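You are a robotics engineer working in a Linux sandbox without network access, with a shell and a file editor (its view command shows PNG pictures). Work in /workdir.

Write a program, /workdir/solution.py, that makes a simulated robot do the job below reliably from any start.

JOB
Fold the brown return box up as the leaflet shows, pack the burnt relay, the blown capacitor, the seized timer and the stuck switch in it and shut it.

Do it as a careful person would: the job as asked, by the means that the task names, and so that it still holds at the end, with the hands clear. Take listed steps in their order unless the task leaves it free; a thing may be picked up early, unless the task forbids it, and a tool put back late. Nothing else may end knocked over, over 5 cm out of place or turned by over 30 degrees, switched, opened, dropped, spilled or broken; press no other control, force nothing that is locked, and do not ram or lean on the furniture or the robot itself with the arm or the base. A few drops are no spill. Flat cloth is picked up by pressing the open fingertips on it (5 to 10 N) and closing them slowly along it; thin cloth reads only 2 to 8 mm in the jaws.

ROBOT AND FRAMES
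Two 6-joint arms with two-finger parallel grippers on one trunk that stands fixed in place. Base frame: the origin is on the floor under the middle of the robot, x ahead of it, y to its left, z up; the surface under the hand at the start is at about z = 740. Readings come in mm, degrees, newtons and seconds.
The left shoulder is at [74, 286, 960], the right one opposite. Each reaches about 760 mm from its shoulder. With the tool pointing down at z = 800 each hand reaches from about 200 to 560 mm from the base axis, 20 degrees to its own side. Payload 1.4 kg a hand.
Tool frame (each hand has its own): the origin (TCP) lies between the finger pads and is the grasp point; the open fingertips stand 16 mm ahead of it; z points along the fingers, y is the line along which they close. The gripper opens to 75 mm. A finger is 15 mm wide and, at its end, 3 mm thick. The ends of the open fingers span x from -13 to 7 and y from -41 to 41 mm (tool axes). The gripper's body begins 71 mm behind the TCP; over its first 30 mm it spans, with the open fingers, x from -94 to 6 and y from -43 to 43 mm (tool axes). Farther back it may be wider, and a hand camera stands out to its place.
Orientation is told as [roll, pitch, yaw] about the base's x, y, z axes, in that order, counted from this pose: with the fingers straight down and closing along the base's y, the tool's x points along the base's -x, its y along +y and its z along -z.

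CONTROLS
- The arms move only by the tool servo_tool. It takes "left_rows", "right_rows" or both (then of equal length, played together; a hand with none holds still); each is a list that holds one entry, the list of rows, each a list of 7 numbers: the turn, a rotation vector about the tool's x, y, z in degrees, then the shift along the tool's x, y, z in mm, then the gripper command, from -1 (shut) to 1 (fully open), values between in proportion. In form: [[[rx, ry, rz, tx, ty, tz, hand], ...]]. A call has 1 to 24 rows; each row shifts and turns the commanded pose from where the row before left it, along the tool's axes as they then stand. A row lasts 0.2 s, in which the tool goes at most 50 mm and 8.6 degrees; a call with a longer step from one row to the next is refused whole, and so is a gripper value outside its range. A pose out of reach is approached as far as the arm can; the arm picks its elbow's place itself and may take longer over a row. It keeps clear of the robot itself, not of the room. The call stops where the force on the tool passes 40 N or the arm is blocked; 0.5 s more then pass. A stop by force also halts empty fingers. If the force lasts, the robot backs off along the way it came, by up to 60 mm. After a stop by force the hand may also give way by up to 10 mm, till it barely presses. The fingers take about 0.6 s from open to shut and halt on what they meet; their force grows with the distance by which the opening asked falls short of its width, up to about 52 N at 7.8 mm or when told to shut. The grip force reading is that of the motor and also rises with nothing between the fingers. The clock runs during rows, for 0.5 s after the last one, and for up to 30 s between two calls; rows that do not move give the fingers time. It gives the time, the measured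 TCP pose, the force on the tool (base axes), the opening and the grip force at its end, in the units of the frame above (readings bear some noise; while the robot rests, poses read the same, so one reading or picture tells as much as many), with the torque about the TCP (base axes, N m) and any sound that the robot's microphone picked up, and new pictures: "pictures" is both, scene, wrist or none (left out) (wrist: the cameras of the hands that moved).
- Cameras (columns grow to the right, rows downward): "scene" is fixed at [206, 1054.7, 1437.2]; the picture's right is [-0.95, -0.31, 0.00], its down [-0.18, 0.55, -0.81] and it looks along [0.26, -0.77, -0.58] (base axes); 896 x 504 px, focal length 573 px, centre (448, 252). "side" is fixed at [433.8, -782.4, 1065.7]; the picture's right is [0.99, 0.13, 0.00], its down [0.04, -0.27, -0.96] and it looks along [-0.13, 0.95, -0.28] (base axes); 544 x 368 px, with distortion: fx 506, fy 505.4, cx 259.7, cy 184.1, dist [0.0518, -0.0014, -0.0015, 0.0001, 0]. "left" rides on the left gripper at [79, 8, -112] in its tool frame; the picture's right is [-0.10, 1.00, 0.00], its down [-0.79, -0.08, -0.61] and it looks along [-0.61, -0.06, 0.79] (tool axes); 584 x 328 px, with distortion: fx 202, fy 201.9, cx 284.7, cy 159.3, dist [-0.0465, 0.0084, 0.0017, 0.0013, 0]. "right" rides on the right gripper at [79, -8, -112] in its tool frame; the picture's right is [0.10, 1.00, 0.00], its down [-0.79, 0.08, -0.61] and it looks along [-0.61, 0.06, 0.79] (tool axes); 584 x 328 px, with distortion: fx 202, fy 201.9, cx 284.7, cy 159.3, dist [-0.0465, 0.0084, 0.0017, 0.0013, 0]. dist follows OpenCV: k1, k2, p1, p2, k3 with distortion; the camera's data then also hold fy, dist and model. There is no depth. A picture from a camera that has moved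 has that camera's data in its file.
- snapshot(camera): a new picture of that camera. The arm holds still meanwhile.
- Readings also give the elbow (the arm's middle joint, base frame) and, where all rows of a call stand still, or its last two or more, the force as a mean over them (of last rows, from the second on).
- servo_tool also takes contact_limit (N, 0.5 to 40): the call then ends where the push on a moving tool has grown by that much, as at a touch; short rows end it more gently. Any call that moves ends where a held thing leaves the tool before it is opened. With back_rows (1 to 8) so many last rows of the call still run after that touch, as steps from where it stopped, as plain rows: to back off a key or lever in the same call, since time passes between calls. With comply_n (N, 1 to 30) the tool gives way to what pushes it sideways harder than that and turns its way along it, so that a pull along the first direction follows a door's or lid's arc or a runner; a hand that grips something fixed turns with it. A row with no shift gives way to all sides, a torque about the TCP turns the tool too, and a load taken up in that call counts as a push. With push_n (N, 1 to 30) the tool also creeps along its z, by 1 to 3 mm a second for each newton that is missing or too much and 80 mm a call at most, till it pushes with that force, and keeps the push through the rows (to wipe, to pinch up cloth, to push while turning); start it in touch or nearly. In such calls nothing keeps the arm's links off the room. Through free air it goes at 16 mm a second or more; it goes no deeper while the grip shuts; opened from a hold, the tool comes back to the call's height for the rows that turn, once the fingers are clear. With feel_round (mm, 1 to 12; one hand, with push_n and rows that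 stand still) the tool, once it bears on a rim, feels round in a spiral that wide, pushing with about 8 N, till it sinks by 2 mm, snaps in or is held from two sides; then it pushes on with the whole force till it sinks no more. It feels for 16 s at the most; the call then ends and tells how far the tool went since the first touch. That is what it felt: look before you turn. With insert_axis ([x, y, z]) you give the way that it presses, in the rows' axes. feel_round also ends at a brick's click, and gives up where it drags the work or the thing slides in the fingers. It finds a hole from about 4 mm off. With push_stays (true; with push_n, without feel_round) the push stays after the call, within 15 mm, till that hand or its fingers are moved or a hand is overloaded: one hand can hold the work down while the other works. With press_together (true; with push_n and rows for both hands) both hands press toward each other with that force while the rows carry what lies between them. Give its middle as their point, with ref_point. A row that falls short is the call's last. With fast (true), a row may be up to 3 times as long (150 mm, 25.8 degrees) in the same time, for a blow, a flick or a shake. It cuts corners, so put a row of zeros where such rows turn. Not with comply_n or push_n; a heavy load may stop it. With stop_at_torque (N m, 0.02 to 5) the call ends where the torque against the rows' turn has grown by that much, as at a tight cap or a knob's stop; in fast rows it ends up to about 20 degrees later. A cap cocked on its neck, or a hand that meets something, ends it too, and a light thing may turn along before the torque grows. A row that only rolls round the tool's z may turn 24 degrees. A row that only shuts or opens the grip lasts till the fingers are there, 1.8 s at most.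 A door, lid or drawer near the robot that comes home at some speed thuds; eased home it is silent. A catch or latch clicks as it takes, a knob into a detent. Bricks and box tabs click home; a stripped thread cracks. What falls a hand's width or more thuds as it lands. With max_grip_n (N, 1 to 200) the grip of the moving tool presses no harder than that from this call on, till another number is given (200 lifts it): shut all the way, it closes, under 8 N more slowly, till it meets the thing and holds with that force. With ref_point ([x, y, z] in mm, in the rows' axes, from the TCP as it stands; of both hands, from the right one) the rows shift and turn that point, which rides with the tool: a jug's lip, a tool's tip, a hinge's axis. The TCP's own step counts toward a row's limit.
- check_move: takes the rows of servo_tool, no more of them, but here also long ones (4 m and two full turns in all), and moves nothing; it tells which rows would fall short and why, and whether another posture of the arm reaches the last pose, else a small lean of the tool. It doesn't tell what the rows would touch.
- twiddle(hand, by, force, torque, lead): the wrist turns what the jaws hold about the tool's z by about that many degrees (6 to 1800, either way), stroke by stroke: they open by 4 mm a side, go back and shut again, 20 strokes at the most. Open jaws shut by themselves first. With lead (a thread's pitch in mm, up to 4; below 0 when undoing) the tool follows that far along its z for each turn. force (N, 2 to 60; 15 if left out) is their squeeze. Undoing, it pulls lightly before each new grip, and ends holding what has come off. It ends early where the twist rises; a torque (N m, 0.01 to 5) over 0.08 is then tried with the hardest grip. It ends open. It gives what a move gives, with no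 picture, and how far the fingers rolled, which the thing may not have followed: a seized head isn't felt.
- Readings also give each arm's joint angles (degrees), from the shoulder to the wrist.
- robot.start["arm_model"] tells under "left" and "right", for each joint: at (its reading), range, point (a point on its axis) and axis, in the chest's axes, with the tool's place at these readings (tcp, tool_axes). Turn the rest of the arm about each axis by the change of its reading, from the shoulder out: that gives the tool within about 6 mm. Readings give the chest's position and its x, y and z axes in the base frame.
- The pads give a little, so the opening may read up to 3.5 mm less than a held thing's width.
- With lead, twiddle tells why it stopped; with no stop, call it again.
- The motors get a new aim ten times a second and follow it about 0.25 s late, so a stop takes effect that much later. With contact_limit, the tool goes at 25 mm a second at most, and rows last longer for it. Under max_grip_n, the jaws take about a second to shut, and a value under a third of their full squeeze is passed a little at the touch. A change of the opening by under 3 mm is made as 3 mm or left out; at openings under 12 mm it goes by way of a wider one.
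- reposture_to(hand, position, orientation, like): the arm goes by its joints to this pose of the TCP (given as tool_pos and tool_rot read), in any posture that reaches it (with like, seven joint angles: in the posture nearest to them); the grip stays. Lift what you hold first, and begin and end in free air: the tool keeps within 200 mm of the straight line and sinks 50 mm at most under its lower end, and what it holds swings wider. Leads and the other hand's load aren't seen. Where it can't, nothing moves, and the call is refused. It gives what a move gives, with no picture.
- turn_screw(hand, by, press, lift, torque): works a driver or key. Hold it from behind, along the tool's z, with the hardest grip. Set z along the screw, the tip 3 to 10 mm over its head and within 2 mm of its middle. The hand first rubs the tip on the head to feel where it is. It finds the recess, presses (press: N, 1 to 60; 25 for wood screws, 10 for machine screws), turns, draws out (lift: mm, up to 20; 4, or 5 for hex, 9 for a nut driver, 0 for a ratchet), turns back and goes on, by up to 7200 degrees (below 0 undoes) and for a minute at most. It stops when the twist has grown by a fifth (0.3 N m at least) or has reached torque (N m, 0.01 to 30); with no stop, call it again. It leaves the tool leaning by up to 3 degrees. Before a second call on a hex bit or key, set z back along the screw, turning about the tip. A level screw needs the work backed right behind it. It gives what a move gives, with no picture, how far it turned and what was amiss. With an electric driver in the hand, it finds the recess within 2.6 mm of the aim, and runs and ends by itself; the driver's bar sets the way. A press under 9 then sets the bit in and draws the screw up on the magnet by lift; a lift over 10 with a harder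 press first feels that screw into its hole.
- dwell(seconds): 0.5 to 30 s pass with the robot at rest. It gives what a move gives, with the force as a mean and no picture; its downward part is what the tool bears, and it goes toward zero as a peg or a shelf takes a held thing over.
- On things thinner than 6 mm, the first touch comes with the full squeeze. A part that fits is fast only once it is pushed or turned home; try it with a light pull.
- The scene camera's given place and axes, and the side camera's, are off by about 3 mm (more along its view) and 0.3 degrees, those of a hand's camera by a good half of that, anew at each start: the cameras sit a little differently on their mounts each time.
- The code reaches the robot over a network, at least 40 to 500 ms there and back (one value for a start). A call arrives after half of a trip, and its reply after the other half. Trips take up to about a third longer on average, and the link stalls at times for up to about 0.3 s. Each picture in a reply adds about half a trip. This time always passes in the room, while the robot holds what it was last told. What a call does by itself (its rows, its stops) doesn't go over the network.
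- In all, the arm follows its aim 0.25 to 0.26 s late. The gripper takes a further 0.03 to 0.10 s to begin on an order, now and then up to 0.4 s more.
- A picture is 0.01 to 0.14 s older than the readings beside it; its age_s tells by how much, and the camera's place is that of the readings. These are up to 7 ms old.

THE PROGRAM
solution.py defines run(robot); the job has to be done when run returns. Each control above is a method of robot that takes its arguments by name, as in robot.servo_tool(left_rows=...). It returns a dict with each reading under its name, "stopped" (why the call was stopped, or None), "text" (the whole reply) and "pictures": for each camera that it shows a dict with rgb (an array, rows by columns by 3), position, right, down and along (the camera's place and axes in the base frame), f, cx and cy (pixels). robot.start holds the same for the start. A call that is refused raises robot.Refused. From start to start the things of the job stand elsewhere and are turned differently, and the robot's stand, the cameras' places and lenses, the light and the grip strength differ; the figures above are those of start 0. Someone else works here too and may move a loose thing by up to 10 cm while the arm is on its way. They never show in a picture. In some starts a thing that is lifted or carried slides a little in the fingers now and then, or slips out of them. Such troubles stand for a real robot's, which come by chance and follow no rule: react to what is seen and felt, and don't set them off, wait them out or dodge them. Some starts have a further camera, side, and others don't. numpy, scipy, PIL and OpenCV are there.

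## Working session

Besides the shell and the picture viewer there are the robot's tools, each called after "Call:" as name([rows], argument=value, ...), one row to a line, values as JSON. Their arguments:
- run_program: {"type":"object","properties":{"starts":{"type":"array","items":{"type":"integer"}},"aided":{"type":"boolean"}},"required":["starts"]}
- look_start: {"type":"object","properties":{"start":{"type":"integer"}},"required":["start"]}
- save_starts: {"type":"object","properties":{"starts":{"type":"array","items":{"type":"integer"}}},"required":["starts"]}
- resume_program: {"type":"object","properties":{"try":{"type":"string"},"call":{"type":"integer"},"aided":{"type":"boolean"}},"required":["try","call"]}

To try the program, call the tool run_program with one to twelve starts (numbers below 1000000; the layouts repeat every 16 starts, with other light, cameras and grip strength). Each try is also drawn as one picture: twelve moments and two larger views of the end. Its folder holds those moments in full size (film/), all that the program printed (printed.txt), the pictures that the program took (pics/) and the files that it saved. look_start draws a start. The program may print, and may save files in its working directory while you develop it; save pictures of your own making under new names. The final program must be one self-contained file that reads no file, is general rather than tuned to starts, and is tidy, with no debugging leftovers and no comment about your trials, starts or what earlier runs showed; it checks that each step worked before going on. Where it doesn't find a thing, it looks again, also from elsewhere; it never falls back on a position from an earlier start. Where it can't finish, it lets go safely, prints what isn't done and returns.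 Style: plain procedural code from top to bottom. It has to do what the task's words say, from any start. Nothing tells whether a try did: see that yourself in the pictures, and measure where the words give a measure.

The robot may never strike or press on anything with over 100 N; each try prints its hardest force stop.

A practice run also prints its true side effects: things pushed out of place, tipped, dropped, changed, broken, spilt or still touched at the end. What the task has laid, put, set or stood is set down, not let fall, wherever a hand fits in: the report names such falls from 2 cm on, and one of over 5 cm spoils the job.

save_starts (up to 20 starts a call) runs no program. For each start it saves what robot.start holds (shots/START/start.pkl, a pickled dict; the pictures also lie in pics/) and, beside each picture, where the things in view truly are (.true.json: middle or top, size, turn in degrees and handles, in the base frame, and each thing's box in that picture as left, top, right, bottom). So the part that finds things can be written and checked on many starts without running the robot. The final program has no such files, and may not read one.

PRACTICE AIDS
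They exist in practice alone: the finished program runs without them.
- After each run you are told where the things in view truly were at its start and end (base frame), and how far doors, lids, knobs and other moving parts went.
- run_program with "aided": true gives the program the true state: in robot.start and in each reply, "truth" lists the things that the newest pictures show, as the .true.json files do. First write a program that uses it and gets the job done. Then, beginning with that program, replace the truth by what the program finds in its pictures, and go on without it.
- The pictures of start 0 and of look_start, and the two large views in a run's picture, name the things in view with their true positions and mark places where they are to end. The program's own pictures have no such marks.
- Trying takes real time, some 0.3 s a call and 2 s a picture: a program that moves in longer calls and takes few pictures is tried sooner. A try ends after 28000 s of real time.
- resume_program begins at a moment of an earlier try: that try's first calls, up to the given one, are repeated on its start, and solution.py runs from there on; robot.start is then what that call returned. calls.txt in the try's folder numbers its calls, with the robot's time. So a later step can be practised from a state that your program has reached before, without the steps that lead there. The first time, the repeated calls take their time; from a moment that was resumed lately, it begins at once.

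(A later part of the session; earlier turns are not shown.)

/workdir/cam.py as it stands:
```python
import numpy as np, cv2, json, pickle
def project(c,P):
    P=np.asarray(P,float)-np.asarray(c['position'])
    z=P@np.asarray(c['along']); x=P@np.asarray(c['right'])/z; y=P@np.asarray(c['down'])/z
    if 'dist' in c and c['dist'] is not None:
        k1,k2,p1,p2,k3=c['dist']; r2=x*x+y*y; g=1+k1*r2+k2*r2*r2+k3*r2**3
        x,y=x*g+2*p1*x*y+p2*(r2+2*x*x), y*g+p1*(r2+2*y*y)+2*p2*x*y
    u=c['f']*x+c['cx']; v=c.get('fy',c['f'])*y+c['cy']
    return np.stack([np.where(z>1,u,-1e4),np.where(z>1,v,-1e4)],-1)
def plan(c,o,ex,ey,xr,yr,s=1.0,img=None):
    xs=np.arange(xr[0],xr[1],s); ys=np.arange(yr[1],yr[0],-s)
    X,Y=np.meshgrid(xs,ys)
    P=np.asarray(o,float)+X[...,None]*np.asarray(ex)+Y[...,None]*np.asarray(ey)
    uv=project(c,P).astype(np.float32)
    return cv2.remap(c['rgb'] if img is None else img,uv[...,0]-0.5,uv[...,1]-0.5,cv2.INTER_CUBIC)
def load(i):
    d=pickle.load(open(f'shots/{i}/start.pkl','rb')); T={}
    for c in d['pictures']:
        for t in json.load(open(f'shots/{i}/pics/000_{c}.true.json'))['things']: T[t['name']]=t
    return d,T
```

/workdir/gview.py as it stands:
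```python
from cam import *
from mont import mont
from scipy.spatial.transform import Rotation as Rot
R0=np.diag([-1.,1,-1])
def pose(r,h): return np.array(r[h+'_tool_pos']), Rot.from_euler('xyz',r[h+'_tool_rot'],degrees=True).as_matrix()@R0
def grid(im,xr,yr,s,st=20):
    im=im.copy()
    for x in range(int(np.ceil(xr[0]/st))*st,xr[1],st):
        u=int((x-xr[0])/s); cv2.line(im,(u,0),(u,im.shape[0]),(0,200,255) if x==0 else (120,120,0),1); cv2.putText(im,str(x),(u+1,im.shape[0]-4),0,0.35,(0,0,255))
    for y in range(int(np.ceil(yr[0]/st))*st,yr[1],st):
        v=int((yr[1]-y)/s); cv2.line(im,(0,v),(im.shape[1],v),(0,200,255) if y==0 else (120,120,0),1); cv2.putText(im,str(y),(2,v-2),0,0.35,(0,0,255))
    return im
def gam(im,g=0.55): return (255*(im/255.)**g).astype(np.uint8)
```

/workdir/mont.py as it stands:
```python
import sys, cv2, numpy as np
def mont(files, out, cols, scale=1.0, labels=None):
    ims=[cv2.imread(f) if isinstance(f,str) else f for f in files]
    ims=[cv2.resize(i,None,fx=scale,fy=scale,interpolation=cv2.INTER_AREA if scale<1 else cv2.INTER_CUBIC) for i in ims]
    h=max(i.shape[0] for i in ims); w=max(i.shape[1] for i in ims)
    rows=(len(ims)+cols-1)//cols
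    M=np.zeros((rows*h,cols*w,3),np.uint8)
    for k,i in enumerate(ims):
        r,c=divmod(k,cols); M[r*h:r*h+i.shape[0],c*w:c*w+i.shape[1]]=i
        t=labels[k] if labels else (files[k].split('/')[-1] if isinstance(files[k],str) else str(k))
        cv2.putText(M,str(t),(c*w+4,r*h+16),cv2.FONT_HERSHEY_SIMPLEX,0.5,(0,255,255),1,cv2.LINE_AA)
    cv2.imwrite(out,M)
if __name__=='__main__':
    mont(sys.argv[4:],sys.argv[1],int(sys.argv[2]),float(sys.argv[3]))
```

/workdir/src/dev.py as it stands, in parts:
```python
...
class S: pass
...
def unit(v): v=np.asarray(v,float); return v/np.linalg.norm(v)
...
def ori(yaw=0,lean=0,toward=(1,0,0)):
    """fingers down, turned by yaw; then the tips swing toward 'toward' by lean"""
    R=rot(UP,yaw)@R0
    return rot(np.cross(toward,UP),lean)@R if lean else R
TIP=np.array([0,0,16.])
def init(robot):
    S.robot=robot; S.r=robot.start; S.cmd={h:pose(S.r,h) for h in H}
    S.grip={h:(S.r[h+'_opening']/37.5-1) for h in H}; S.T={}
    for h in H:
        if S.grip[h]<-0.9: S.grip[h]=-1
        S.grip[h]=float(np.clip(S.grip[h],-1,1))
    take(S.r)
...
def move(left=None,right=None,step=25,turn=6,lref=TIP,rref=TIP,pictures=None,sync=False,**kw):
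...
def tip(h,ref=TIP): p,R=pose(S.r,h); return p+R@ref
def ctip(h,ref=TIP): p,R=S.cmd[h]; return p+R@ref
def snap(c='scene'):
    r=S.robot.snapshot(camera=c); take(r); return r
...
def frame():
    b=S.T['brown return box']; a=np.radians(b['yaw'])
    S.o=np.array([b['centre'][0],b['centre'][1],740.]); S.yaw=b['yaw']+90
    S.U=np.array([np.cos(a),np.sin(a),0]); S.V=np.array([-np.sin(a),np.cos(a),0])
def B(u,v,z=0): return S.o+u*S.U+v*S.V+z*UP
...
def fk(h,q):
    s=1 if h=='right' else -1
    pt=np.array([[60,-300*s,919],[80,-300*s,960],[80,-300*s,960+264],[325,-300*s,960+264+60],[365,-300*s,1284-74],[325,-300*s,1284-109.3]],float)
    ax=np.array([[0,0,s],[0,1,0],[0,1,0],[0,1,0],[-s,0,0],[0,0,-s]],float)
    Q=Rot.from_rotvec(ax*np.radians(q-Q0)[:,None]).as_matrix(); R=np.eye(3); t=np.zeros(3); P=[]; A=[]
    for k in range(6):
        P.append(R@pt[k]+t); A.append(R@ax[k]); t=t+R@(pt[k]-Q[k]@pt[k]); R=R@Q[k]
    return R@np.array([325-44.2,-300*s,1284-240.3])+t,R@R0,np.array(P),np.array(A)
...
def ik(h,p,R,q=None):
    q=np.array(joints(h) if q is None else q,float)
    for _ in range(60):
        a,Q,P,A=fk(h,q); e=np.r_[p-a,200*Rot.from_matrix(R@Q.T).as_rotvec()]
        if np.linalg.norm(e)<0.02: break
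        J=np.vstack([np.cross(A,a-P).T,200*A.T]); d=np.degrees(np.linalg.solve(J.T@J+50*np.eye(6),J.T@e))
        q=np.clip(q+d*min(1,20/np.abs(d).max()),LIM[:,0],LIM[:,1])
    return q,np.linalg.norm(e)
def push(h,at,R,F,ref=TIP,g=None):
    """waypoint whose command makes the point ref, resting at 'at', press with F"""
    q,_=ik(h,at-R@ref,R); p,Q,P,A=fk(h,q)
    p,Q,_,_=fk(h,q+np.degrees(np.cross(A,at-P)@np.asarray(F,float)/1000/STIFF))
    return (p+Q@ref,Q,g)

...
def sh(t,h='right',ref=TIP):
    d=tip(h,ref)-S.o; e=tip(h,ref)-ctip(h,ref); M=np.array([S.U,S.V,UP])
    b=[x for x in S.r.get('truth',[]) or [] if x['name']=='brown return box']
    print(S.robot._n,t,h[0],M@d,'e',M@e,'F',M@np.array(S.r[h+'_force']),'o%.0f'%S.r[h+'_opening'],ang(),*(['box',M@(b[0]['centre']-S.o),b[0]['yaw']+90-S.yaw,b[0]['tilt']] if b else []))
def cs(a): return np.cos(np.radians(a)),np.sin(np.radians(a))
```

View /workdir/v/a.png

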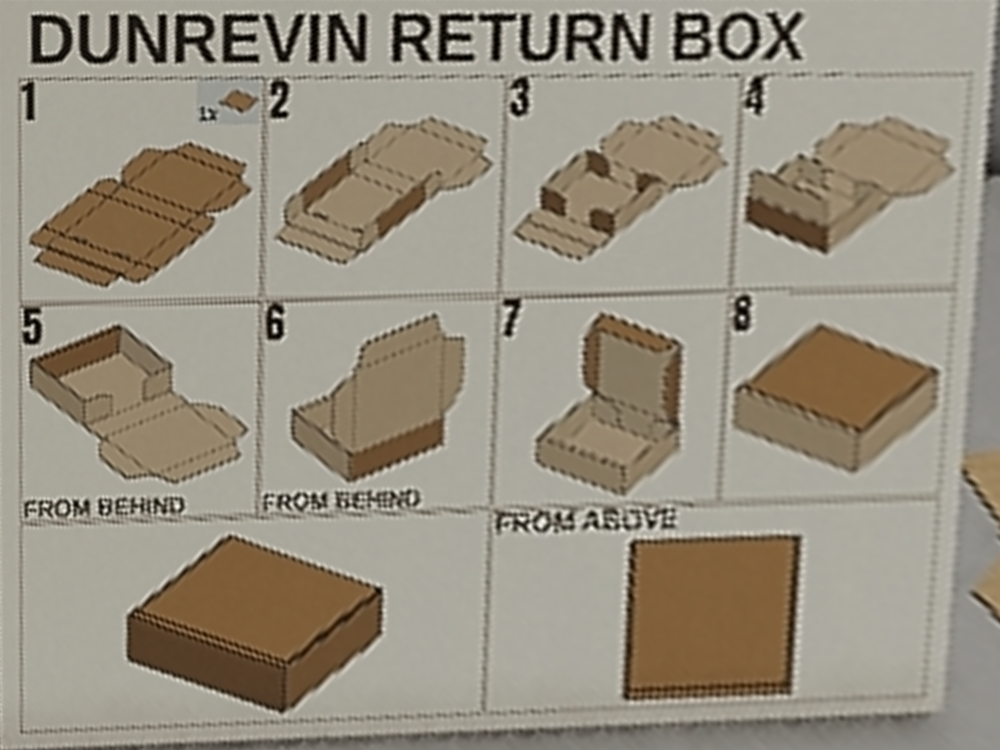

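```bash
cd /workdir; cat > /tmp/lay.py <<'E'
import sys; sys.path.insert(0,'/workdir')
from gview import *
ims=[]
for i in range(16):
    d,T=load(i); c=d['pictures']['scene']
    im=plan(c,(0,0,740),(0,-1,0),(1,0,0),(-750,750),(50,1100),3.0)[...,::-1].copy()
    f=lambda x,y:(int((750-y)/3),int((1100-x)/3))
    for s in (1,-1): cv2.circle(im,f(60,300*s),int(535/3),(0,160,0),1)
    cv2.rectangle(im,f(430+324,140),f(430-188,-140),(255,0,0),1)
    s=''
    for n in ('burnt relay','blown capacitor','seized timer','stuck switch'):
        if n in T: p=T[n]['centre']; cv2.circle(im,f(p[0],p[1]),9,(0,0,255),1); s+=' (%d,%d,%d)'%(p[0],p[1],T[n]['yaw'])
    print(i,s,list(d['pictures']),np.round(c['position']))
    ims.append(im)
mont(ims,'v/a.png',4,0.8)
E
python3 /tmp/lay.py
```

```text
0  (310,-73,96) (442,-248,-79) (530,-114,115) (207,-96,-111) ['scene', 'right', 'left', 'side'] [ 206. 1055. 1437.]
1  (472,-161,86) (412,-331,-109) (698,-195,71) (430,-251,54) ['scene', 'right', 'left', 'side'] [ 147.  981. 1451.]
2  (273,-108,-148) (329,-195,-169) (500,-142,125) (399,-243,108) ['scene', 'right', 'left', 'side'] [ -54.  874. 1522.]
3  (429,-23,74) (494,-51,-79) (365,-216,179) (517,78,-93) ['scene', 'right', 'left', 'side'] [  -6. 1037. 1456.]
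4  (224,-179,71) (380,-103,-75) (334,-288,-14) (219,-88,-77) ['scene', 'right', 'left', 'side'] [  74.  823. 1635.]
5  (537,-138,-152) (316,-166,126) (339,56,178) (296,-6,-161) ['scene', 'right', 'left', 'side'] [ -29. 1161. 1904.]
6  (305,-261,165) (446,-33,-112) (455,-112,8) (277,-183,63) ['scene', 'right', 'left', 'side'] [-414. 1160. 1568.]
7  (337,-135,-179) (487,-4,29) (271,2,177) (182,100,-120) ['scene', 'right', 'left', 'side'] [ -84. 1056. 1422.]
8  (457,-112,40) (372,-146,150) (378,-219,-89) (259,-134,139) ['scene', 'right', 'left', 'side'] [ -48.  950. 1441.]
9  (203,123,79) (440,-155,-32) (348,54,68) (312,-46,175) ['scene', 'right', 'left', 'side'] [ -94.  854. 1584.]
10  (551,-207,-131) (293,-161,160) (460,-104,-51) (608,-135,171) ['scene', 'right', 'left', 'side'] [  74. 1088. 1414.]
11  (219,42,171) (472,-237,168) (278,-219,-40) (384,47,-3) ['scene', 'right', 'left', 'side'] [  79. 1107. 1978.]
12  (267,-26,99) (252,-307,177) (395,-328,80) (311,-240,14) ['scene', 'right', 'left', 'side'] [-271.  677. 1572.]
13  (357,-78,-112) (322,-308,19) (426,-158,77) (455,-299,106) ['scene', 'right', 'left', 'side'] [ 400.  915. 1564.]
14  (622,31,99) (410,16,-32) (524,38,2) (453,-51,3) ['scene', 'right', 'left', 'side'] [  43.  867. 1655.]
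15  (502,-34,93) (693,48,150) (594,-156,-165) (411,-137,-16) ['scene', 'right', 'left', 'side'] [-129.  941. 1466.]
```

View /workdir/v/a.png

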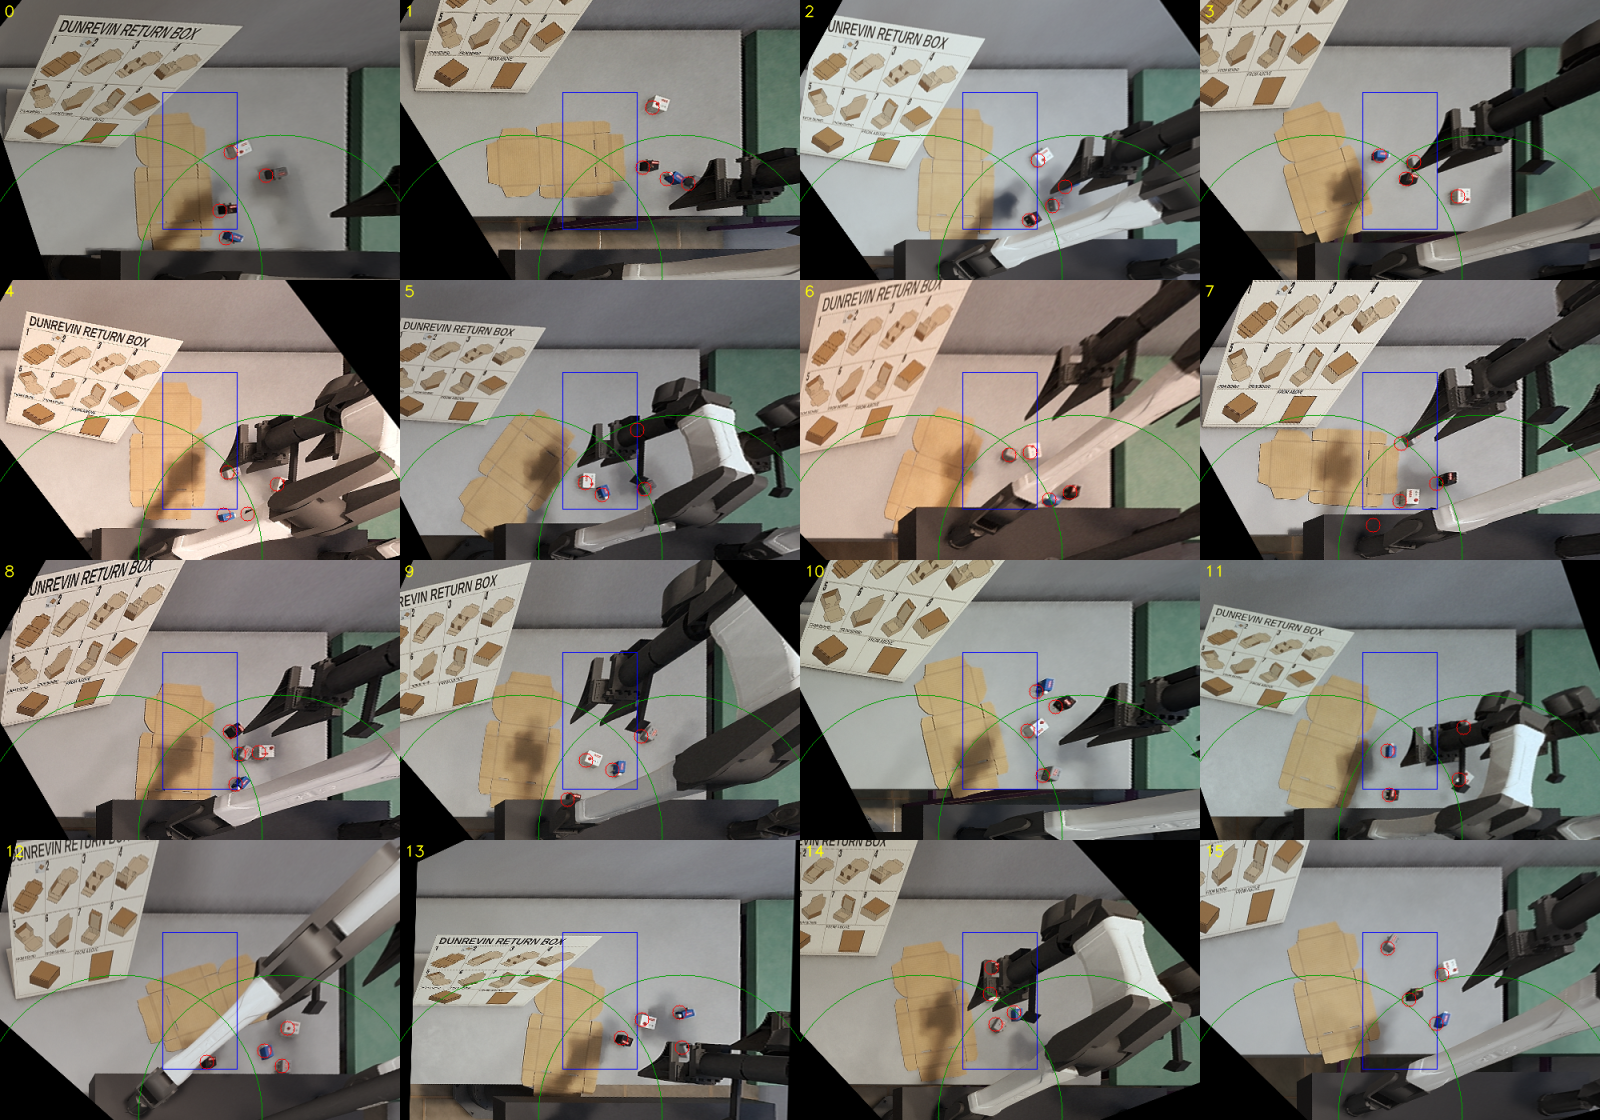

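```bash
cd /workdir; cat >> src/dev.py <<'E'

def yaw_of(R): return np.degrees(np.arctan2(-R[1,0],-R[0,0]))
def solve(h,p,R,ref=TIP):
    """joint angles for a pose, seeded from the plain posture that faces it"""
    s=1 if h=='right' else -1
    az=np.degrees(np.arctan2(p[1]+300*s,p[0]-60))
    best=None
    for j6 in (0,80,-80):
        q,e=ik(h,p-R@ref,R,[az*s,20,90,70,90,j6])
        if best is None or e<best[1]-0.05: best=(q,e)
        if e<0.1: break
    return best
def route(h,p,R,g=None,ref=TIP,clear=850):
    """waypoints up, over by the joints, and down to p"""
    p0,Q0_=S.cmd[h]; a=p0+Q0_@ref; p=np.asarray(p,float)
    a1=a+UP*max(0,clear-a[2]); b1=p+UP*max(0,clear-p[2])
    qa,ea=ik(h,a1-Q0_@ref,Q0_); qb,eb=solve(h,b1,R,ref)
    if eb>1: print('   route: out of reach',h,b1,eb)
    out=[(a1,Q0_)] if a1[2]>a[2]+1 else []
    n=int(np.abs(qb-qa).max()/12)+1
    for k in range(1,n):
        t,Q,_,_=fk(h,qa+(qb-qa)*k/n); t=t+Q@ref; t[2]=max(t[2],min(a1[2],b1[2])); out.append((t,Q,None))
    out.append((b1,R,g))
    if b1[2]>p[2]+1: out.append((p,R,g))
    return out
def go(left=None,right=None,clear=850,pictures=None,lref=TIP,rref=TIP):
    a={h:route(h,*(list(w)+[None])[:3],ref=ref,clear=clear) for h,w,ref in (('left',left,lref),('right',right,rref)) if w}
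    return move(**a,step=30,turn=8,pictures=pictures,lref=lref,rref=rref)
def mv(h,path,ref=TIP,**kw): return move(**{h:path,h[0]+'ref':ref},**kw)
def settle(h,p,ref=TIP,n=2,tol=1.0):
    for _ in range(n):
        e=np.asarray(p)-tip(h,ref)
        if np.linalg.norm(e)<tol: break
        mv(h,[(ctip(h,ref)+e,)],ref)
def jaw(mm): return mm/37.5-1
HOME={'left':np.array([300,330,950.]),'right':np.array([300,-330,950.])}
NAMES=('burnt relay','blown capacitor','seized timer','stuck switch')
def gap(h,side,opening): return np.array([0,side*opening/2,16.])
E
cat > src/e2.py <<'E'
def run(robot):
    init(robot)
    go(left=(HOME['left'],ori(0)),pictures='scene')
    spots=[(300,-450),(380,-450),(460,-450),(300,-370)]
    for n,s in zip(NAMES,spots):
        t=S.T[n]; p=np.array([*t['centre'][:2],745.]); az=np.degrees(np.arctan2(p[1]+300,p[0]-60))
        y=(t['yaw']-az+90)%180-90+az
        R=ori(y); go(right=(p+40*UP,R,jaw(t['size'][1]+20)),clear=810); settle('right',p+40*UP)
        mv('right',[(ctip('right')-40*UP,)],step=15); mv('right',[(ctip('right'),None,-1,1)],max_grip_n=15)
        print(n,S.r['right_opening'],S.r['right_finger_force'],tip('right'))
        q=np.array([*s,746.]); go(right=(q+20*UP,ori(-30)),clear=800); mv('right',[(q,)],step=8)
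        mv('right',[(q,None,jaw(t['size'][1]+20),1)]); mv('right',[(q+60*UP,)])
    go(right=(HOME['right'],ori(0)),pictures='scene'); frame()
    R=ori(S.yaw)
    go(left=(B(0,0,20),R,1)); mv('left',[(B(0,0,3),),push('left',B(0,0,3),R,-4*UP)],step=8,pictures='scene',max_grip_n=200); sh('pressed','left')
    mv('left',[push('left',B(0,50,3),R,-4*UP+2*S.V)],step=10,pictures='scene'); sh('slid','left')
    mv('left',[push('left',B(50,50,3),R,-4*UP+2*S.U)],step=10,pictures='scene'); sh('slid','left')
    R=ori(S.yaw+20)
    mv('left',[push('left',B(50,50,3),R,-4*UP)],step=10,turn=3,pictures='scene'); sh('turned','left')
    R=ori(S.yaw)
    mv('left',[push('left',B(50,50,3),R,-1.5*UP)],step=10,turn=3,pictures='scene'); sh('turned','left')
    mv('left',[push('left',B(100,100,3),R,-1.5*UP)],step=10,turn=3,pictures='scene'); sh('slid','left')
    mv('left',[(B(100,100,60),)],pictures='both'); sh('up','left')
E
cat src/dev.py src/e2.py > solution.py
```

```text
(no output)
```

Call:
run_program(starts=[8], aided=true)

```text
start 8: the program ran to its end; ended at 90 s after 45 calls; force stops 0; side effects: none; picture: runs/011_start8/film.png
truly, at the start (base frame, mm): brown return box middle [312.0, 97.0, 741.0], turned -94.0 degrees; burnt relay middle [457.0, -112.0, 750.0], turned 40.0 degrees; brown return box inside top [314.0, 97.0, 743.0], turned -94.0 degrees; blown capacitor middle [372.0, -146.0, 750.0], turned 150.0 degrees; seized timer middle [378.0, -219.0, 751.0], turned -89.0 degrees; stuck switch middle [259.0, -134.0, 750.0], turned 139.0 degrees; brown return box left side middle [321.0, 213.0, 741.0], turned to 0.0 degrees (shut 90.0, open 0.0); brown return box back wall middle [418.0, 89.0, 741.0], turned to -0.0 degrees (shut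 90.0, open 0.0); brown return box front wall middle [206.0, 106.0, 741.0], turned to -0.0 degrees (shut 90.0, open 0.0); brown return box right side middle [303.0, -18.0, 741.0], turned to 0.0 degrees (shut 90.0, open 0.0); brown return box wall top middle [178.0, 108.0, 741.0], turned to -0.0 degrees (shut 90.0, open 0.0); brown return box left back ear middle [426.0, 205.0, 741.0], turned to 0.0 degrees (shut 90.0, open 0.0); brown return box left front ear middle [214.0, 221.0, 741.0], turned to -0.0 degrees (shut 90.0, open 0.0); brown return box inner wall middle [151.0, 110.0, 741.0], turned to -0.0 degrees (shut 90.0, open 0.0); brown return box right back ear middle [409.0, -26.0, 741.0], turned to 0.0 degrees (shut 90.0, open 0.0); brown return box right front ear middle [196.0, -10.0, 741.0], turned to -0.0 degrees (shut 90.0, open 0.0)
truly, at the end (base frame, mm): brown return box middle [360.0, 41.0, 742.0], turned -88.0 degrees; burnt relay middle [304.0, -444.0, 750.0], turned -35.0 degrees; brown return box inside top [362.0, 41.0, 743.0], turned -88.0 degrees; blown capacitor middle [440.0, -148.0, 750.0], turned 152.0 degrees; seized timer middle [469.0, -452.0, 751.0], turned 148.0 degrees; stuck switch middle [295.0, -361.0, 750.0], turned 153.0 degrees; brown return box right side middle [364.0, -76.0, 742.0], turned to 0.0 degrees (shut 90.0, open 0.0); brown return box back wall middle [467.0, 44.0, 741.0], turned to -0.0 degrees (shut 90.0, open 0.0); brown return box right back ear middle [470.0, -72.0, 742.0], turned to 0.0 degrees (shut 90.0, open 0.0); brown return box front wall middle [254.0, 37.0, 742.0], turned to 0.0 degrees (shut 90.0, open 0.0); brown return box right front ear middle [256.0, -79.0, 742.0], turned to 0.0 degrees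 (shut 90.0, open 0.0); brown return box lid middle [568.0, 47.0, 741.0], turned to 0.0 degrees (shut 90.0, open 0.0); brown return box left side middle [357.0, 157.0, 742.0], turned to 0.0 degrees (shut 90.0, open 0.0); brown return box right lid wing middle [574.0, -59.0, 742.0], turned to 0.0 degrees (shut 90.0, open 0.0); brown return box left back ear middle [463.0, 160.0, 742.0], turned to 0.0 degrees (shut 90.0, open 0.0); brown return box wall top middle [226.0, 37.0, 742.0], turned to 0.0 degrees (shut 90.0, open 0.0)
truly, parts that move: brown return box left side turns from 90 (shut) to 0 (open) degrees: 0 at the start, 0 to 0 on the way, 0 at the end; brown return box back wall turns from 90 (shut) to 0 (open) degrees: -0 at the start, -0 to -0 on the way, -0 at the end; brown return box front wall turns from 90 (shut) to 0 (open) degrees: -0 at the start, -0 to -0 on the way, 0 at the end; brown return box right side turns from 90 (shut) to 0 (open) degrees: 0 at the start, 0 to 0 on the way, 0 at the end; brown return box wall top turns from 90 (shut) to 0 (open) degrees: -0 at the start, -0 to -0 on the way, 0 at the end; brown return box left back ear turns from 90 (shut) to 0 (open) degrees: 0 at the start, 0 to 0 on the way, 0 at the end; brown return box left front ear turns from 90 (shut) to 0 (open) degrees: -0 at the start, -0 to -0 on the way, 0 at the end; brown return box inner wall turns from 90 (shut) to 0 (open) degrees: -0 at the start, -0 to -0 on the way, 0 at the end
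burnt relay 31.6 15.5 [ 457.2 -111.1  745.1]
blown capacitor 0.0 43.0 [ 372.1 -148.5  742.9]
seized timer 43.8 15.4 [ 377.  -218.6  743.7]
stuck switch 25.8 15.0 [ 260.1 -133.3  744.5]
40 pressed l [0.1 1.1 3.6] e [2.8 2.4 7. ] F [-0.4  0.6  4.5] o75  box [0. 0. 1.] 0.0 0
41 slid l [ 1.2 50.3  3.6] e [  0.6 -14.6   7.3] F [-0.2 -1.3  4.1] o75  box [ 1.8 32.2  1. ] 1.0 0
42 slid l [51.5 54.4  3.8] e [-8.   3.2  8.2] F [-3.3 -1.4  4.3] o75  box [26.6 34.9  1. ] 2.0 0
43 turned l [50.5 60.   3.9] e [ 5.2 12.9 10.2] F [0.9 2.4 3.7] o75  box [28.6 35.1  1. ] 2.0 0
44 turned l [50.6 52.1  3.8] e [1.9 2.9 4.3] F [-0.3  0.4  1.8] o75  box [27.6 35.   1. ] 2.0 0
45 slid l [95.4 93.8  5.2] e [-3.1 -5.2  6.9] F [-2.2 -2.3  1.9] o75  box [52.5 51.8  1. ] 6.0 0
46 up l [100.1  98.7  55.1] e [ 0.1 -1.3 -4.9] F [-1.6 -2.2 -1.6] o75  box [52.5 51.8  2. ] 6.0 0
```

```bash
cd /workdir; cat > src/e3.py <<'E'
def touch(h,p,R,g=-1,ref=TIP):
    mv(h,[(p+12*UP,R,g)],ref); mv(h,[(p-8*UP,)],ref,step=5); return tip(h,ref)
def run(robot):
    init(robot)
    go(left=(HOME['left'],ori(0)),pictures='scene')
    n='blown capacitor'; s=(380,-450)
    t=S.T[n]; p=np.array([*t['centre'][:2],745.]); az=np.degrees(np.arctan2(p[1]+300,p[0]-60))
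    y=(t['yaw']-az+90)%180-90+az
    R=ori(y); go(right=(p+40*UP,R,jaw(t['size'][1]+20)),clear=810); settle('right',p+40*UP)
    mv('right',[(ctip('right')-40*UP,)],step=15); mv('right',[(ctip('right'),None,-1,1)],max_grip_n=15)
    q=np.array([*s,746.]); go(right=(q+20*UP,ori(-30)),clear=800); mv('right',[(q,)],step=8)
    mv('right',[(q,None,jaw(t['size'][1]+20),1)]); mv('right',[(q+60*UP,)],pictures='scene',max_grip_n=200)
    frame(); R=ori(S.yaw)
    go(left=(B(-160,50,20),R,-1),right=(B(160,50,20),R,-1),clear=800)
    move(left=[(B(-160,50,-4),),(B(-120,50,-4),)],right=[(B(160,50,-4),),(B(120,50,-4),)],step=8,pictures='scene'); sh('a','left'); sh('a')
    R=ori(0)
    move(left=[((430+50+12,120,736),R)],right=[((430+50+12,-120,736),R)],step=8,pictures='scene'); sh('a','left'); sh('a')
    move(left=[((480,160,745),),((400,200,850),)],right=[((480,-160,745),),((400,-200,850),)],step=15,pictures='both'); sh('a','left'); sh('a')
    frame(); print(S.o,S.yaw)
E
cat src/dev.py src/e3.py > solution.py
```

```text
(no output)
```

Call:
resume_program(try="011_start8", call=45, aided=true)

```text
start 8: the program ran to its end; ended at 121 s after 13 calls; force stops 0; side effects: none; picture: runs/012_start8/film.png
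truly, at the start (base frame, mm): brown return box middle [312.0, 97.0, 741.0], turned -94.0 degrees; burnt relay middle [457.0, -112.0, 750.0], turned 40.0 degrees; brown return box inside top [314.0, 97.0, 743.0], turned -94.0 degrees; blown capacitor middle [372.0, -146.0, 750.0], turned 150.0 degrees; seized timer middle [378.0, -219.0, 751.0], turned -89.0 degrees; stuck switch middle [259.0, -134.0, 750.0], turned 139.0 degrees; brown return box left side middle [321.0, 213.0, 741.0], turned to 0.0 degrees (shut 90.0, open 0.0); brown return box back wall middle [418.0, 89.0, 741.0], turned to -0.0 degrees (shut 90.0, open 0.0); brown return box front wall middle [206.0, 106.0, 741.0], turned to -0.0 degrees (shut 90.0, open 0.0); brown return box right side middle [303.0, -18.0, 741.0], turned to 0.0 degrees (shut 90.0, open 0.0); brown return box wall top middle [178.0, 108.0, 741.0], turned to -0.0 degrees (shut 90.0, open 0.0); brown return box left back ear middle [426.0, 205.0, 741.0], turned to 0.0 degrees (shut 90.0, open 0.0); brown return box left front ear middle [214.0, 221.0, 741.0], turned to -0.0 degrees (shut 90.0, open 0.0); brown return box inner wall middle [151.0, 110.0, 741.0], turned to -0.0 degrees (shut 90.0, open 0.0); brown return box right back ear middle [409.0, -26.0, 741.0], turned to 0.0 degrees (shut 90.0, open 0.0); brown return box right front ear middle [196.0, -10.0, 741.0], turned to -0.0 degrees (shut 90.0, open 0.0)
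truly, at the end (base frame, mm): brown return box middle [361.0, 53.0, 742.0], turned -89.0 degrees; burnt relay middle [304.0, -444.0, 750.0], turned -35.0 degrees; brown return box inside top [363.0, 53.0, 743.0], turned -89.0 degrees; blown capacitor middle [381.0, -445.0, 750.0], turned 145.0 degrees; seized timer middle [469.0, -452.0, 751.0], turned 148.0 degrees; stuck switch middle [295.0, -361.0, 750.0], turned 153.0 degrees; brown return box left side middle [358.0, 169.0, 742.0], turned to 0.0 degrees (shut 90.0, open 0.0); brown return box left back ear middle [464.0, 172.0, 742.0], turned to 0.0 degrees (shut 90.0, open 0.0); brown return box right side middle [364.0, -63.0, 741.0], turned to -0.0 degrees (shut 90.0, open 0.0); brown return box right back ear middle [470.0, -60.0, 742.0], turned to 0.0 degrees (shut 90.0, open 0.0); brown return box left front ear middle [251.0, 167.0, 742.0], turned to 0.0 degrees (shut 90.0, open 0.0); brown return box back wall middle [467.0, 56.0, 741.0], turned to -0.0 degrees (shut 90.0, open 0.0); brown return box left lid wing middle [569.0, 164.0, 742.0], turned to 0.0 degrees (shut 90.0, open 0.0); brown return box right front ear middle [256.0, -65.0, 742.0], turned to 0.0 degrees (shut 90.0, open 0.0); brown return box front wall middle [255.0, 51.0, 742.0], turned to 0.0 degrees (shut 90.0, open 0.0); brown return box lid middle [568.0, 58.0, 742.0], turned to 0.0 degrees (shut 90.0, open 0.0)
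truly, parts that move: brown return box left side turns from 90 (shut) to 0 (open) degrees: 0 at the start, 0 to 0 on the way, 0 at the end; brown return box back wall turns from 90 (shut) to 0 (open) degrees: -0 at the start, -0 to -0 on the way, -0 at the end; brown return box front wall turns from 90 (shut) to 0 (open) degrees: -0 at the start, -0 to -0 on the way, 0 at the end; brown return box right side turns from 90 (shut) to 0 (open) degrees: 0 at the start, 0 to 0 on the way, -0 at the end; brown return box wall top turns from 90 (shut) to 0 (open) degrees: -0 at the start, -0 to -0 on the way, 0 at the end; brown return box left back ear turns from 90 (shut) to 0 (open) degrees: 0 at the start, 0 to 0 on the way, 0 at the end; brown return box left front ear turns from 90 (shut) to 0 (open) degrees: -0 at the start, -0 to -0 on the way, 0 at the end; brown return box inner wall turns from 90 (shut) to 0 (open) degrees: -0 at the start, -0 to -0 on the way, 0 at the end
12 a l [-119.8   51.3    3. ] e [0.2 1.3 7. ] F [-1.5 -1.1  0.3] o0  box [-11.    1.4   2. ] -1.0 0
12 a r [125.8  49.3   0.1] e [ 5.8 -0.7  4.1] F [ 2.2 -1.9  0.9] o0  box [-11.    1.4   2. ] -1.0 0
13 a l [-75.6 135.8   3.7] e [-1.2  1.1  7.7] F [-2.6 -5.4  0.1] o0  box [-12.    1.4   2. ] -1.0 0
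13 a r [158.9 121.9   0.3] e [-6.6 -4.4  4.3] F [0.5 1.1 0.1] o0  box [-12.    1.4   2. ] -1.0 0
14 a l [-155.6   47.4  114.2] e [2.  1.8 4.2] F [1.9 2.5 0.2] o0  box [-12.    1.4   2. ] -1.0 0
14 a r [237.2  32.3 109.5] e [-5.1  0.7 -0.5] F [-0.7  4.  -0.5] o0  box [-12.    1.4   2. ] -1.0 0
[361.  53. 740.] 1.0
```

```bash
cd /workdir; cat > src/fold.py <<'E'
def other(h): return 'left' if h=='right' else 'right'
class Hinge:
    """crease through the point c; 'out' points along the flat panel, 'up' is where it folds to"""
    def __init__(s,c,out,up=UP): s.c,s.out,s.up=np.asarray(c,float),unit(out),unit(up)
    def rad(s,a): return s.out*cs(a)[0]+s.up*cs(a)[1]
    def tan(s,a): return s.rad(a+90)
    def at(s,a,r): return s.c+r*s.rad(a)
    def polar(s,p): d=p-s.c; return np.degrees(np.arctan2(d@s.up,d@s.out)),np.hypot(d@s.up,d@s.out)
def across(h,p,d,lean=0,toward=None):
    """fingers down and closing along d"""
    az=np.degrees(np.arctan2(p[1]+(300 if h=='right' else -300),p[0]-60))
    y=(np.degrees(np.arctan2(d[1],d[0]))-90-az+90)%180-90+az
    return ori(y,lean,-d if toward is None else toward)
def hold(h,p,toward,F=24,lean=28,side=(0,0,0)):
    R=across(h,p,toward,lean,toward)
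    return (p+25*UP,R,-1),[(p,),push(h,p,R,-F*UP+np.asarray(side,float))]
def lift(h,K,L,N=11,T=3.8,top=50,lean=7,name=''):
    R=across(h,K.at(0,L),K.out,lean); ref=gap(h,np.sign(R[:,1]@K.out),75); p=K.at(0,L+10)
    go(**{h:(p+20*UP,R,1),h[0]+'ref':ref},clear=800)
    mv(h,[(p,),push(h,p,R,-3*UP,ref)],ref,step=8); z0=tip(h,ref)[2]; dz=(z0-K.c[2])*UP
    mv(h,[push(h,K.at(0,L+2)+dz,R,-3*K.out-4*UP,ref),push(h,K.at(0,L+2)+dz,R,-N*K.out-5*UP,ref)],ref,step=8); sh('engaged z0=%.1f'%z0,h,ref)
    r=(tip(h,ref)-K.c)@K.out
    path=[push(h,K.at(a,r)+dz,R,-N*np.interp(a,[0,20,50],[1,1,0.5])*K.rad(a)+T*np.interp(a,[0,8,50],[0.3,1,1.4])*K.tan(a),ref) for a in (0,4,8,14,20,30,40,50) if a<=top]
    mv(h,path,ref,step=8,pictures='wrist'); sh('lifted',h,ref); a,r=K.polar(tip(h,ref)-dz); print('   polar',a,r)
    mv(h,[push(h,K.at(b,L+1)+dz,R,-3*K.rad(b),ref) for b in (a,a*0.6)]+[(K.at(a*0.6,L+20)+dz,R),(K.at(a*0.6,L+20)+30*UP,R,-1)],ref,step=12,pictures='wrist'); sh('rest',h,ref)
    return r>L-5 and a>20
def overfold(h,K,L,M=0.3,a0=15,lean=30):
    R=across(h,K.at(0,L),K.out,lean); dn=K.rad(180+90-lean+14)
    def pt(a): return K.at(a,L+3)+12*dn if a<90-lean+14 else K.at(a+5,L-11)
    def F(a): return M*1000/(L-4)*np.interp(a,[10,90,180],[0.5,0.9,1.3])*K.tan(a)-np.interp(a,[0,30,70],[5,5,0])*K.rad(a)
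    p=pt(a0); p[2]=max(p[2],743)
    go(**{h:(p+15*K.out+20*UP,R,-1)},clear=790); mv(h,[(p+15*K.out,),(p,)],step=6)
    mv(h,[push(h,pt(a),R,F(a)) for a in range(a0+5,91,10)],step=8,pictures='wrist'); sh('fold90',h); print('   polar',K.polar(tip(h)))
    mv(h,[push(h,pt(a),R,F(a)) for a in range(100,141,10)],step=8,pictures='wrist'); sh('fold140',h); print('   polar',K.polar(tip(h)))
    mv(h,[push(h,pt(a),R,F(a)) for a in range(150,171,10)],step=8,pictures='wrist'); sh('fold170',h); print('   polar',K.polar(tip(h)))
    mv(h,[push(h,pt(170),R,-20*UP)],step=6,pictures='both'); sh('press',h)
    mv(h,[(K.at(a,L-8),R) for a in (160,140,120,100,80)]+[(K.at(70,L+30),)],step=10,pictures='wrist'); sh('free',h)
E
cat > src/e4.py <<'E'
def run(robot):
    init(robot); snap(); frame(); R=ori(S.yaw)
    go(left=(B(-160,50,20),R,-1),right=(B(160,50,20),R,-1),clear=800)
    move(left=[(B(-160,50,-10),),(B(-160,50,-10),None,None,2),(B(-120,50,-10),)],right=[(B(160,50,-10),),(B(160,50,-10),None,None,2),(B(120,50,-10),)],step=8); sh('a','left'); sh('a')
    R=ori(0)
    move(left=[((430+50+12,110,730),R)],right=[((430+50+12,-130,730),R)],step=8); sh('a','left'); sh('a')
    move(left=[((480,160,745),),((400,200,850),)],right=[((480,-160,745),),((400,-200,850),)],step=15,pictures='scene'); sh('a','left'); sh('a')
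    for h,s in (('right',1),('left',-1)):
        frame(); print(S.o,S.yaw)
        K=Hinge(B(s*91.5,-20,1.5),s*S.U); o=other(h)
        w,path=hold(o,B(-s*30,10,3),s*S.U,side=4*s*S.U); go(**{o:w},clear=820); mv(o,path,step=10)
        for k in range(3):
            if lift(h,K,49): break
        overfold(h,K,49)
        mv(o,[(B(-s*30,10,10),),(B(-s*30,10,100),)],pictures='scene'); sh('done',o)
E
cat src/dev.py src/fold.py src/e4.py > solution.py; tail -3 runs/012_start8/calls.txt
```

```text
56 114.6 s servo_tool
57 117.9 s servo_tool
58 121.2 s servo_tool
```

Call:
resume_program(try="012_start8", call=58, aided=true)

```text
start 8: the program ran to its end; ended at 256 s after 55 calls; force stops 0; side effects: none; picture: runs/013_start8/film.png
truly, at the start (base frame, mm): brown return box middle [312.0, 97.0, 741.0], turned -94.0 degrees; burnt relay middle [457.0, -112.0, 750.0], turned 40.0 degrees; brown return box inside top [314.0, 97.0, 743.0], turned -94.0 degrees; blown capacitor middle [372.0, -146.0, 750.0], turned 150.0 degrees; seized timer middle [378.0, -219.0, 751.0], turned -89.0 degrees; stuck switch middle [259.0, -134.0, 750.0], turned 139.0 degrees; brown return box left side middle [321.0, 213.0, 741.0], turned to 0.0 degrees (shut 90.0, open 0.0); brown return box back wall middle [418.0, 89.0, 741.0], turned to -0.0 degrees (shut 90.0, open 0.0); brown return box front wall middle [206.0, 106.0, 741.0], turned to -0.0 degrees (shut 90.0, open 0.0); brown return box right side middle [303.0, -18.0, 741.0], turned to 0.0 degrees (shut 90.0, open 0.0); brown return box wall top middle [178.0, 108.0, 741.0], turned to -0.0 degrees (shut 90.0, open 0.0); brown return box left back ear middle [426.0, 205.0, 741.0], turned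 to 0.0 degrees (shut 90.0, open 0.0); brown return box left front ear middle [214.0, 221.0, 741.0], turned to -0.0 degrees (shut 90.0, open 0.0); brown return box inner wall middle [151.0, 110.0, 741.0], turned to -0.0 degrees (shut 90.0, open 0.0); brown return box right back ear middle [409.0, -26.0, 741.0], turned to 0.0 degrees (shut 90.0, open 0.0); brown return box right front ear middle [196.0, -10.0, 741.0], turned to -0.0 degrees (shut 90.0, open 0.0)
truly, at the end (base frame, mm): brown return box middle [422.0, 1.0, 742.0], turned -91.0 degrees; burnt relay middle [304.0, -444.0, 750.0], turned -35.0 degrees; brown return box inside top [424.0, 1.0, 743.0], turned -91.0 degrees; blown capacitor middle [381.0, -445.0, 750.0], turned 145.0 degrees; seized timer middle [469.0, -452.0, 751.0], turned 148.0 degrees; stuck switch middle [295.0, -361.0, 750.0], turned 153.0 degrees; brown return box left side middle [424.0, 92.0, 766.0], turned to 91.5 degrees (shut 90.0, open 0.0); brown return box right side middle [421.0, -91.0, 766.0], turned to 88.3 degrees (shut 90.0, open 0.0); brown return box left front ear middle [324.0, 113.0, 767.0], turned to -40.2 degrees (shut 90.0, open 0.0); brown return box left back ear middle [524.0, 108.0, 766.0], turned to -40.2 degrees (shut 90.0, open 0.0); brown return box right back ear middle [520.0, -110.0, 765.0], turned to -38.8 degrees (shut 90.0, open 0.0); brown return box back wall middle [529.0, -1.0, 742.0], turned to 0.0 degrees (shut 90.0, open 0.0); brown return box right front ear middle [319.0, -107.0, 765.0], turned to -38.8 degrees (shut 90.0, open 0.0); brown return box front wall middle [316.0, 4.0, 742.0], turned to 0.0 degrees (shut 90.0, open 0.0); brown return box wall top middle [288.0, 4.0, 742.0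], turned to 0.0 degrees (shut 90.0, open 0.0); brown return box inner wall middle [261.0, 5.0, 742.0], turned to -0.0 degrees (shut 90.0, open 0.0)
truly, parts that move: brown return box left side turns from 90 (shut) to 0 (open) degrees: 0 at the start, 0 to 161 on the way, 91.5 at the end; brown return box back wall turns from 90 (shut) to 0 (open) degrees: -0 at the start, -0 to -0 on the way, 0 at the end; brown return box front wall turns from 90 (shut) to 0 (open) degrees: -0 at the start, -0 to -0 on the way, 0 at the end; brown return box right side turns from 90 (shut) to 0 (open) degrees: 0 at the start, 0 to 160.7 on the way, 88.3 at the end; brown return box wall top turns from 90 (shut) to 0 (open) degrees: -0 at the start, -0 to -0 on the way, 0 at the end; brown return box left back ear turns from 90 (shut) to 0 (open) degrees: 0 at the start, -78.3 to 0 on the way, -40.2 at the end; brown return box left front ear turns from 90 (shut) to 0 (open) degrees: -0 at the start, -78.3 to -0 on the way, -40.2 at the end; brown return box inner wall turns from 90 (shut) to 0 (open) degrees: -0 at the start, -0 to -0 on the way, -0 at the end
RS=90 box [0. 0. 1.] 0.0 0
31 done l [-30.8   6.2  97.6] e [-0.8 -3.8 -2.4] F [-1.5 -2.3 -0.7] o0 RFe=-39 RBe=-39 RS=90 box [0. 0. 2.] 0.0 0
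[423.   2. 740.] -1.0
36 engaged z0=740.4 l [-135.6  -23.4    1. ] e [-56.9 -12.    1.9] F [-10.3  -1.3   5.1] o75 RFe=-39 RBe=-39 RS=89 box [0. 0. 1.] 0.0 0
37 lifted l [-92.2 -23.   31.5] e [-18.5 -10.7  -6.7] F [ 1.2 -1.5 -1.5] o75 RFe=-39 RBe=-39 RS=88 LS=6 box [0. 0. 1.] 0.0 0
   polar 88.69219635659768 31.12370408129737
38 rest l [-133.8  -23.2   84.6] e [-0.9 -3.2 -2.2] F [-0.6 -2.4 -1.2] o0 RFe=-39 RBe=-39 RS=88 LS=6 box [0. 0. 1.] 0.0 0
41 engaged z0=740.5 l [-135.   -23.2    1. ] e [-56.3 -11.7   1.8] F [-10.5  -1.6   3.7] o75 RFe=-39 RBe=-39 RS=88 LS=6 box [0. 0. 1.] 0.0 0
42 lifted l [-123.7  -22.9   30.1] e [-50.4 -10.6  -7.8] F [-7.4 -0.   0.6] o75 RFe=-39 RBe=-39 RS=88 LS=43 box [0. 0. 1.] 0.0 0
   polar 42.618994804476436 43.75020542494122
43 rest l [-155.1  -23.    59.1] e [-1.3 -3.  -2.2] F [ 0.6 -0.8  0. ] o0 RFe=-39 RBe=-39 RS=88 LS=19 box [0. 0. 1.] 0.0 0
46 engaged z0=740.3 l [-131.9  -21.9    1.3] e [-53.3 -10.4   2.2] F [-9.  -0.4  3.4] o75 RFe=-39 RBe=-39 RS=88 LS=19 box [0. 0. 1.] 0.0 0
47 lifted l [-102.1  -21.5   33.3] e [-30.9  -9.3  -2.2] F [-5.6 -1.6  0.8] o75 RFe=-39 RBe=-39 RS=88 LS=74 box [0. 0. 1.] 0.0 0
   polar 72.2001872734339 34.555982559766385
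48 rest l [-142.8  -22.8   76.9] e [-1.1 -2.8 -1.9] F [ 1.5  1.2 -0.6] o0 RFe=-39 RBe=-39 RS=88 LS=36 box [0. 0. 1.] 0.0 0
51 fold90 l [-86.8 -23.1  39.7] e [-23.8  -3.9 -12.1] F [-4.7 -1.5 -1.3] o0 RFe=-39 RBe=-39 RS=88 LS=98 box [0. 0. 1.] 0.0 0
   polar (np.float64(96.94232233108318), np.float64(38.52481487078466))
52 fold140 l [-60.3 -22.2  30.5] e [-8.9  2.7 16.5] F [-3.8 -0.9  9.2] o0 RFe=-39 LFe=-8 RBe=-39 LBe=-8 RS=88 LS=139 box [0. 0. 1.] 0.0 0
   polar (np.float64(137.09302561143517), np.float64(42.65857314225259))
53 fold170 l [-58.  -21.4  24.6] e [ 7.6  9.1 44. ] F [-4.8 -2.1 16.3] o0 RFe=-39 LFe=-29 RBe=-39 LBe=-29 RS=88 LS=148 box [0. 0. 1.] 0.0 0
   polar (np.float64(145.42455665343925), np.float64(40.63042271933557))
54 press l [-56.  -21.5  14.6] e [45.2 29.4 70.9] F [-1.7  0.4 23.1] o0 RFe=-39 LFe=-78 RBe=-39 LBe=-78 RS=88 LS=161 box [0. 0. 1.] 0.0 0
55 free l [-120.4  -23.    73.9] e [-1.9 -3.  -1.9] F [ 0.5 -0.8 -0.9] o0 RFe=-39 LFe=-40 RBe=-39 LBe=-40 RS=88 LS=92 box [0. 0. 1.] 0.0 0
56 done r [34.3  8.  95. ] e [ 4.3 -2.  -5. ] F [ 1.  -2.1 -0.2] o0 RFe=-39 LFe=-40 RBe=-39 LBe=-40 RS=88 LS=92 box [ 1. -1.  2.] 0.0 0
```

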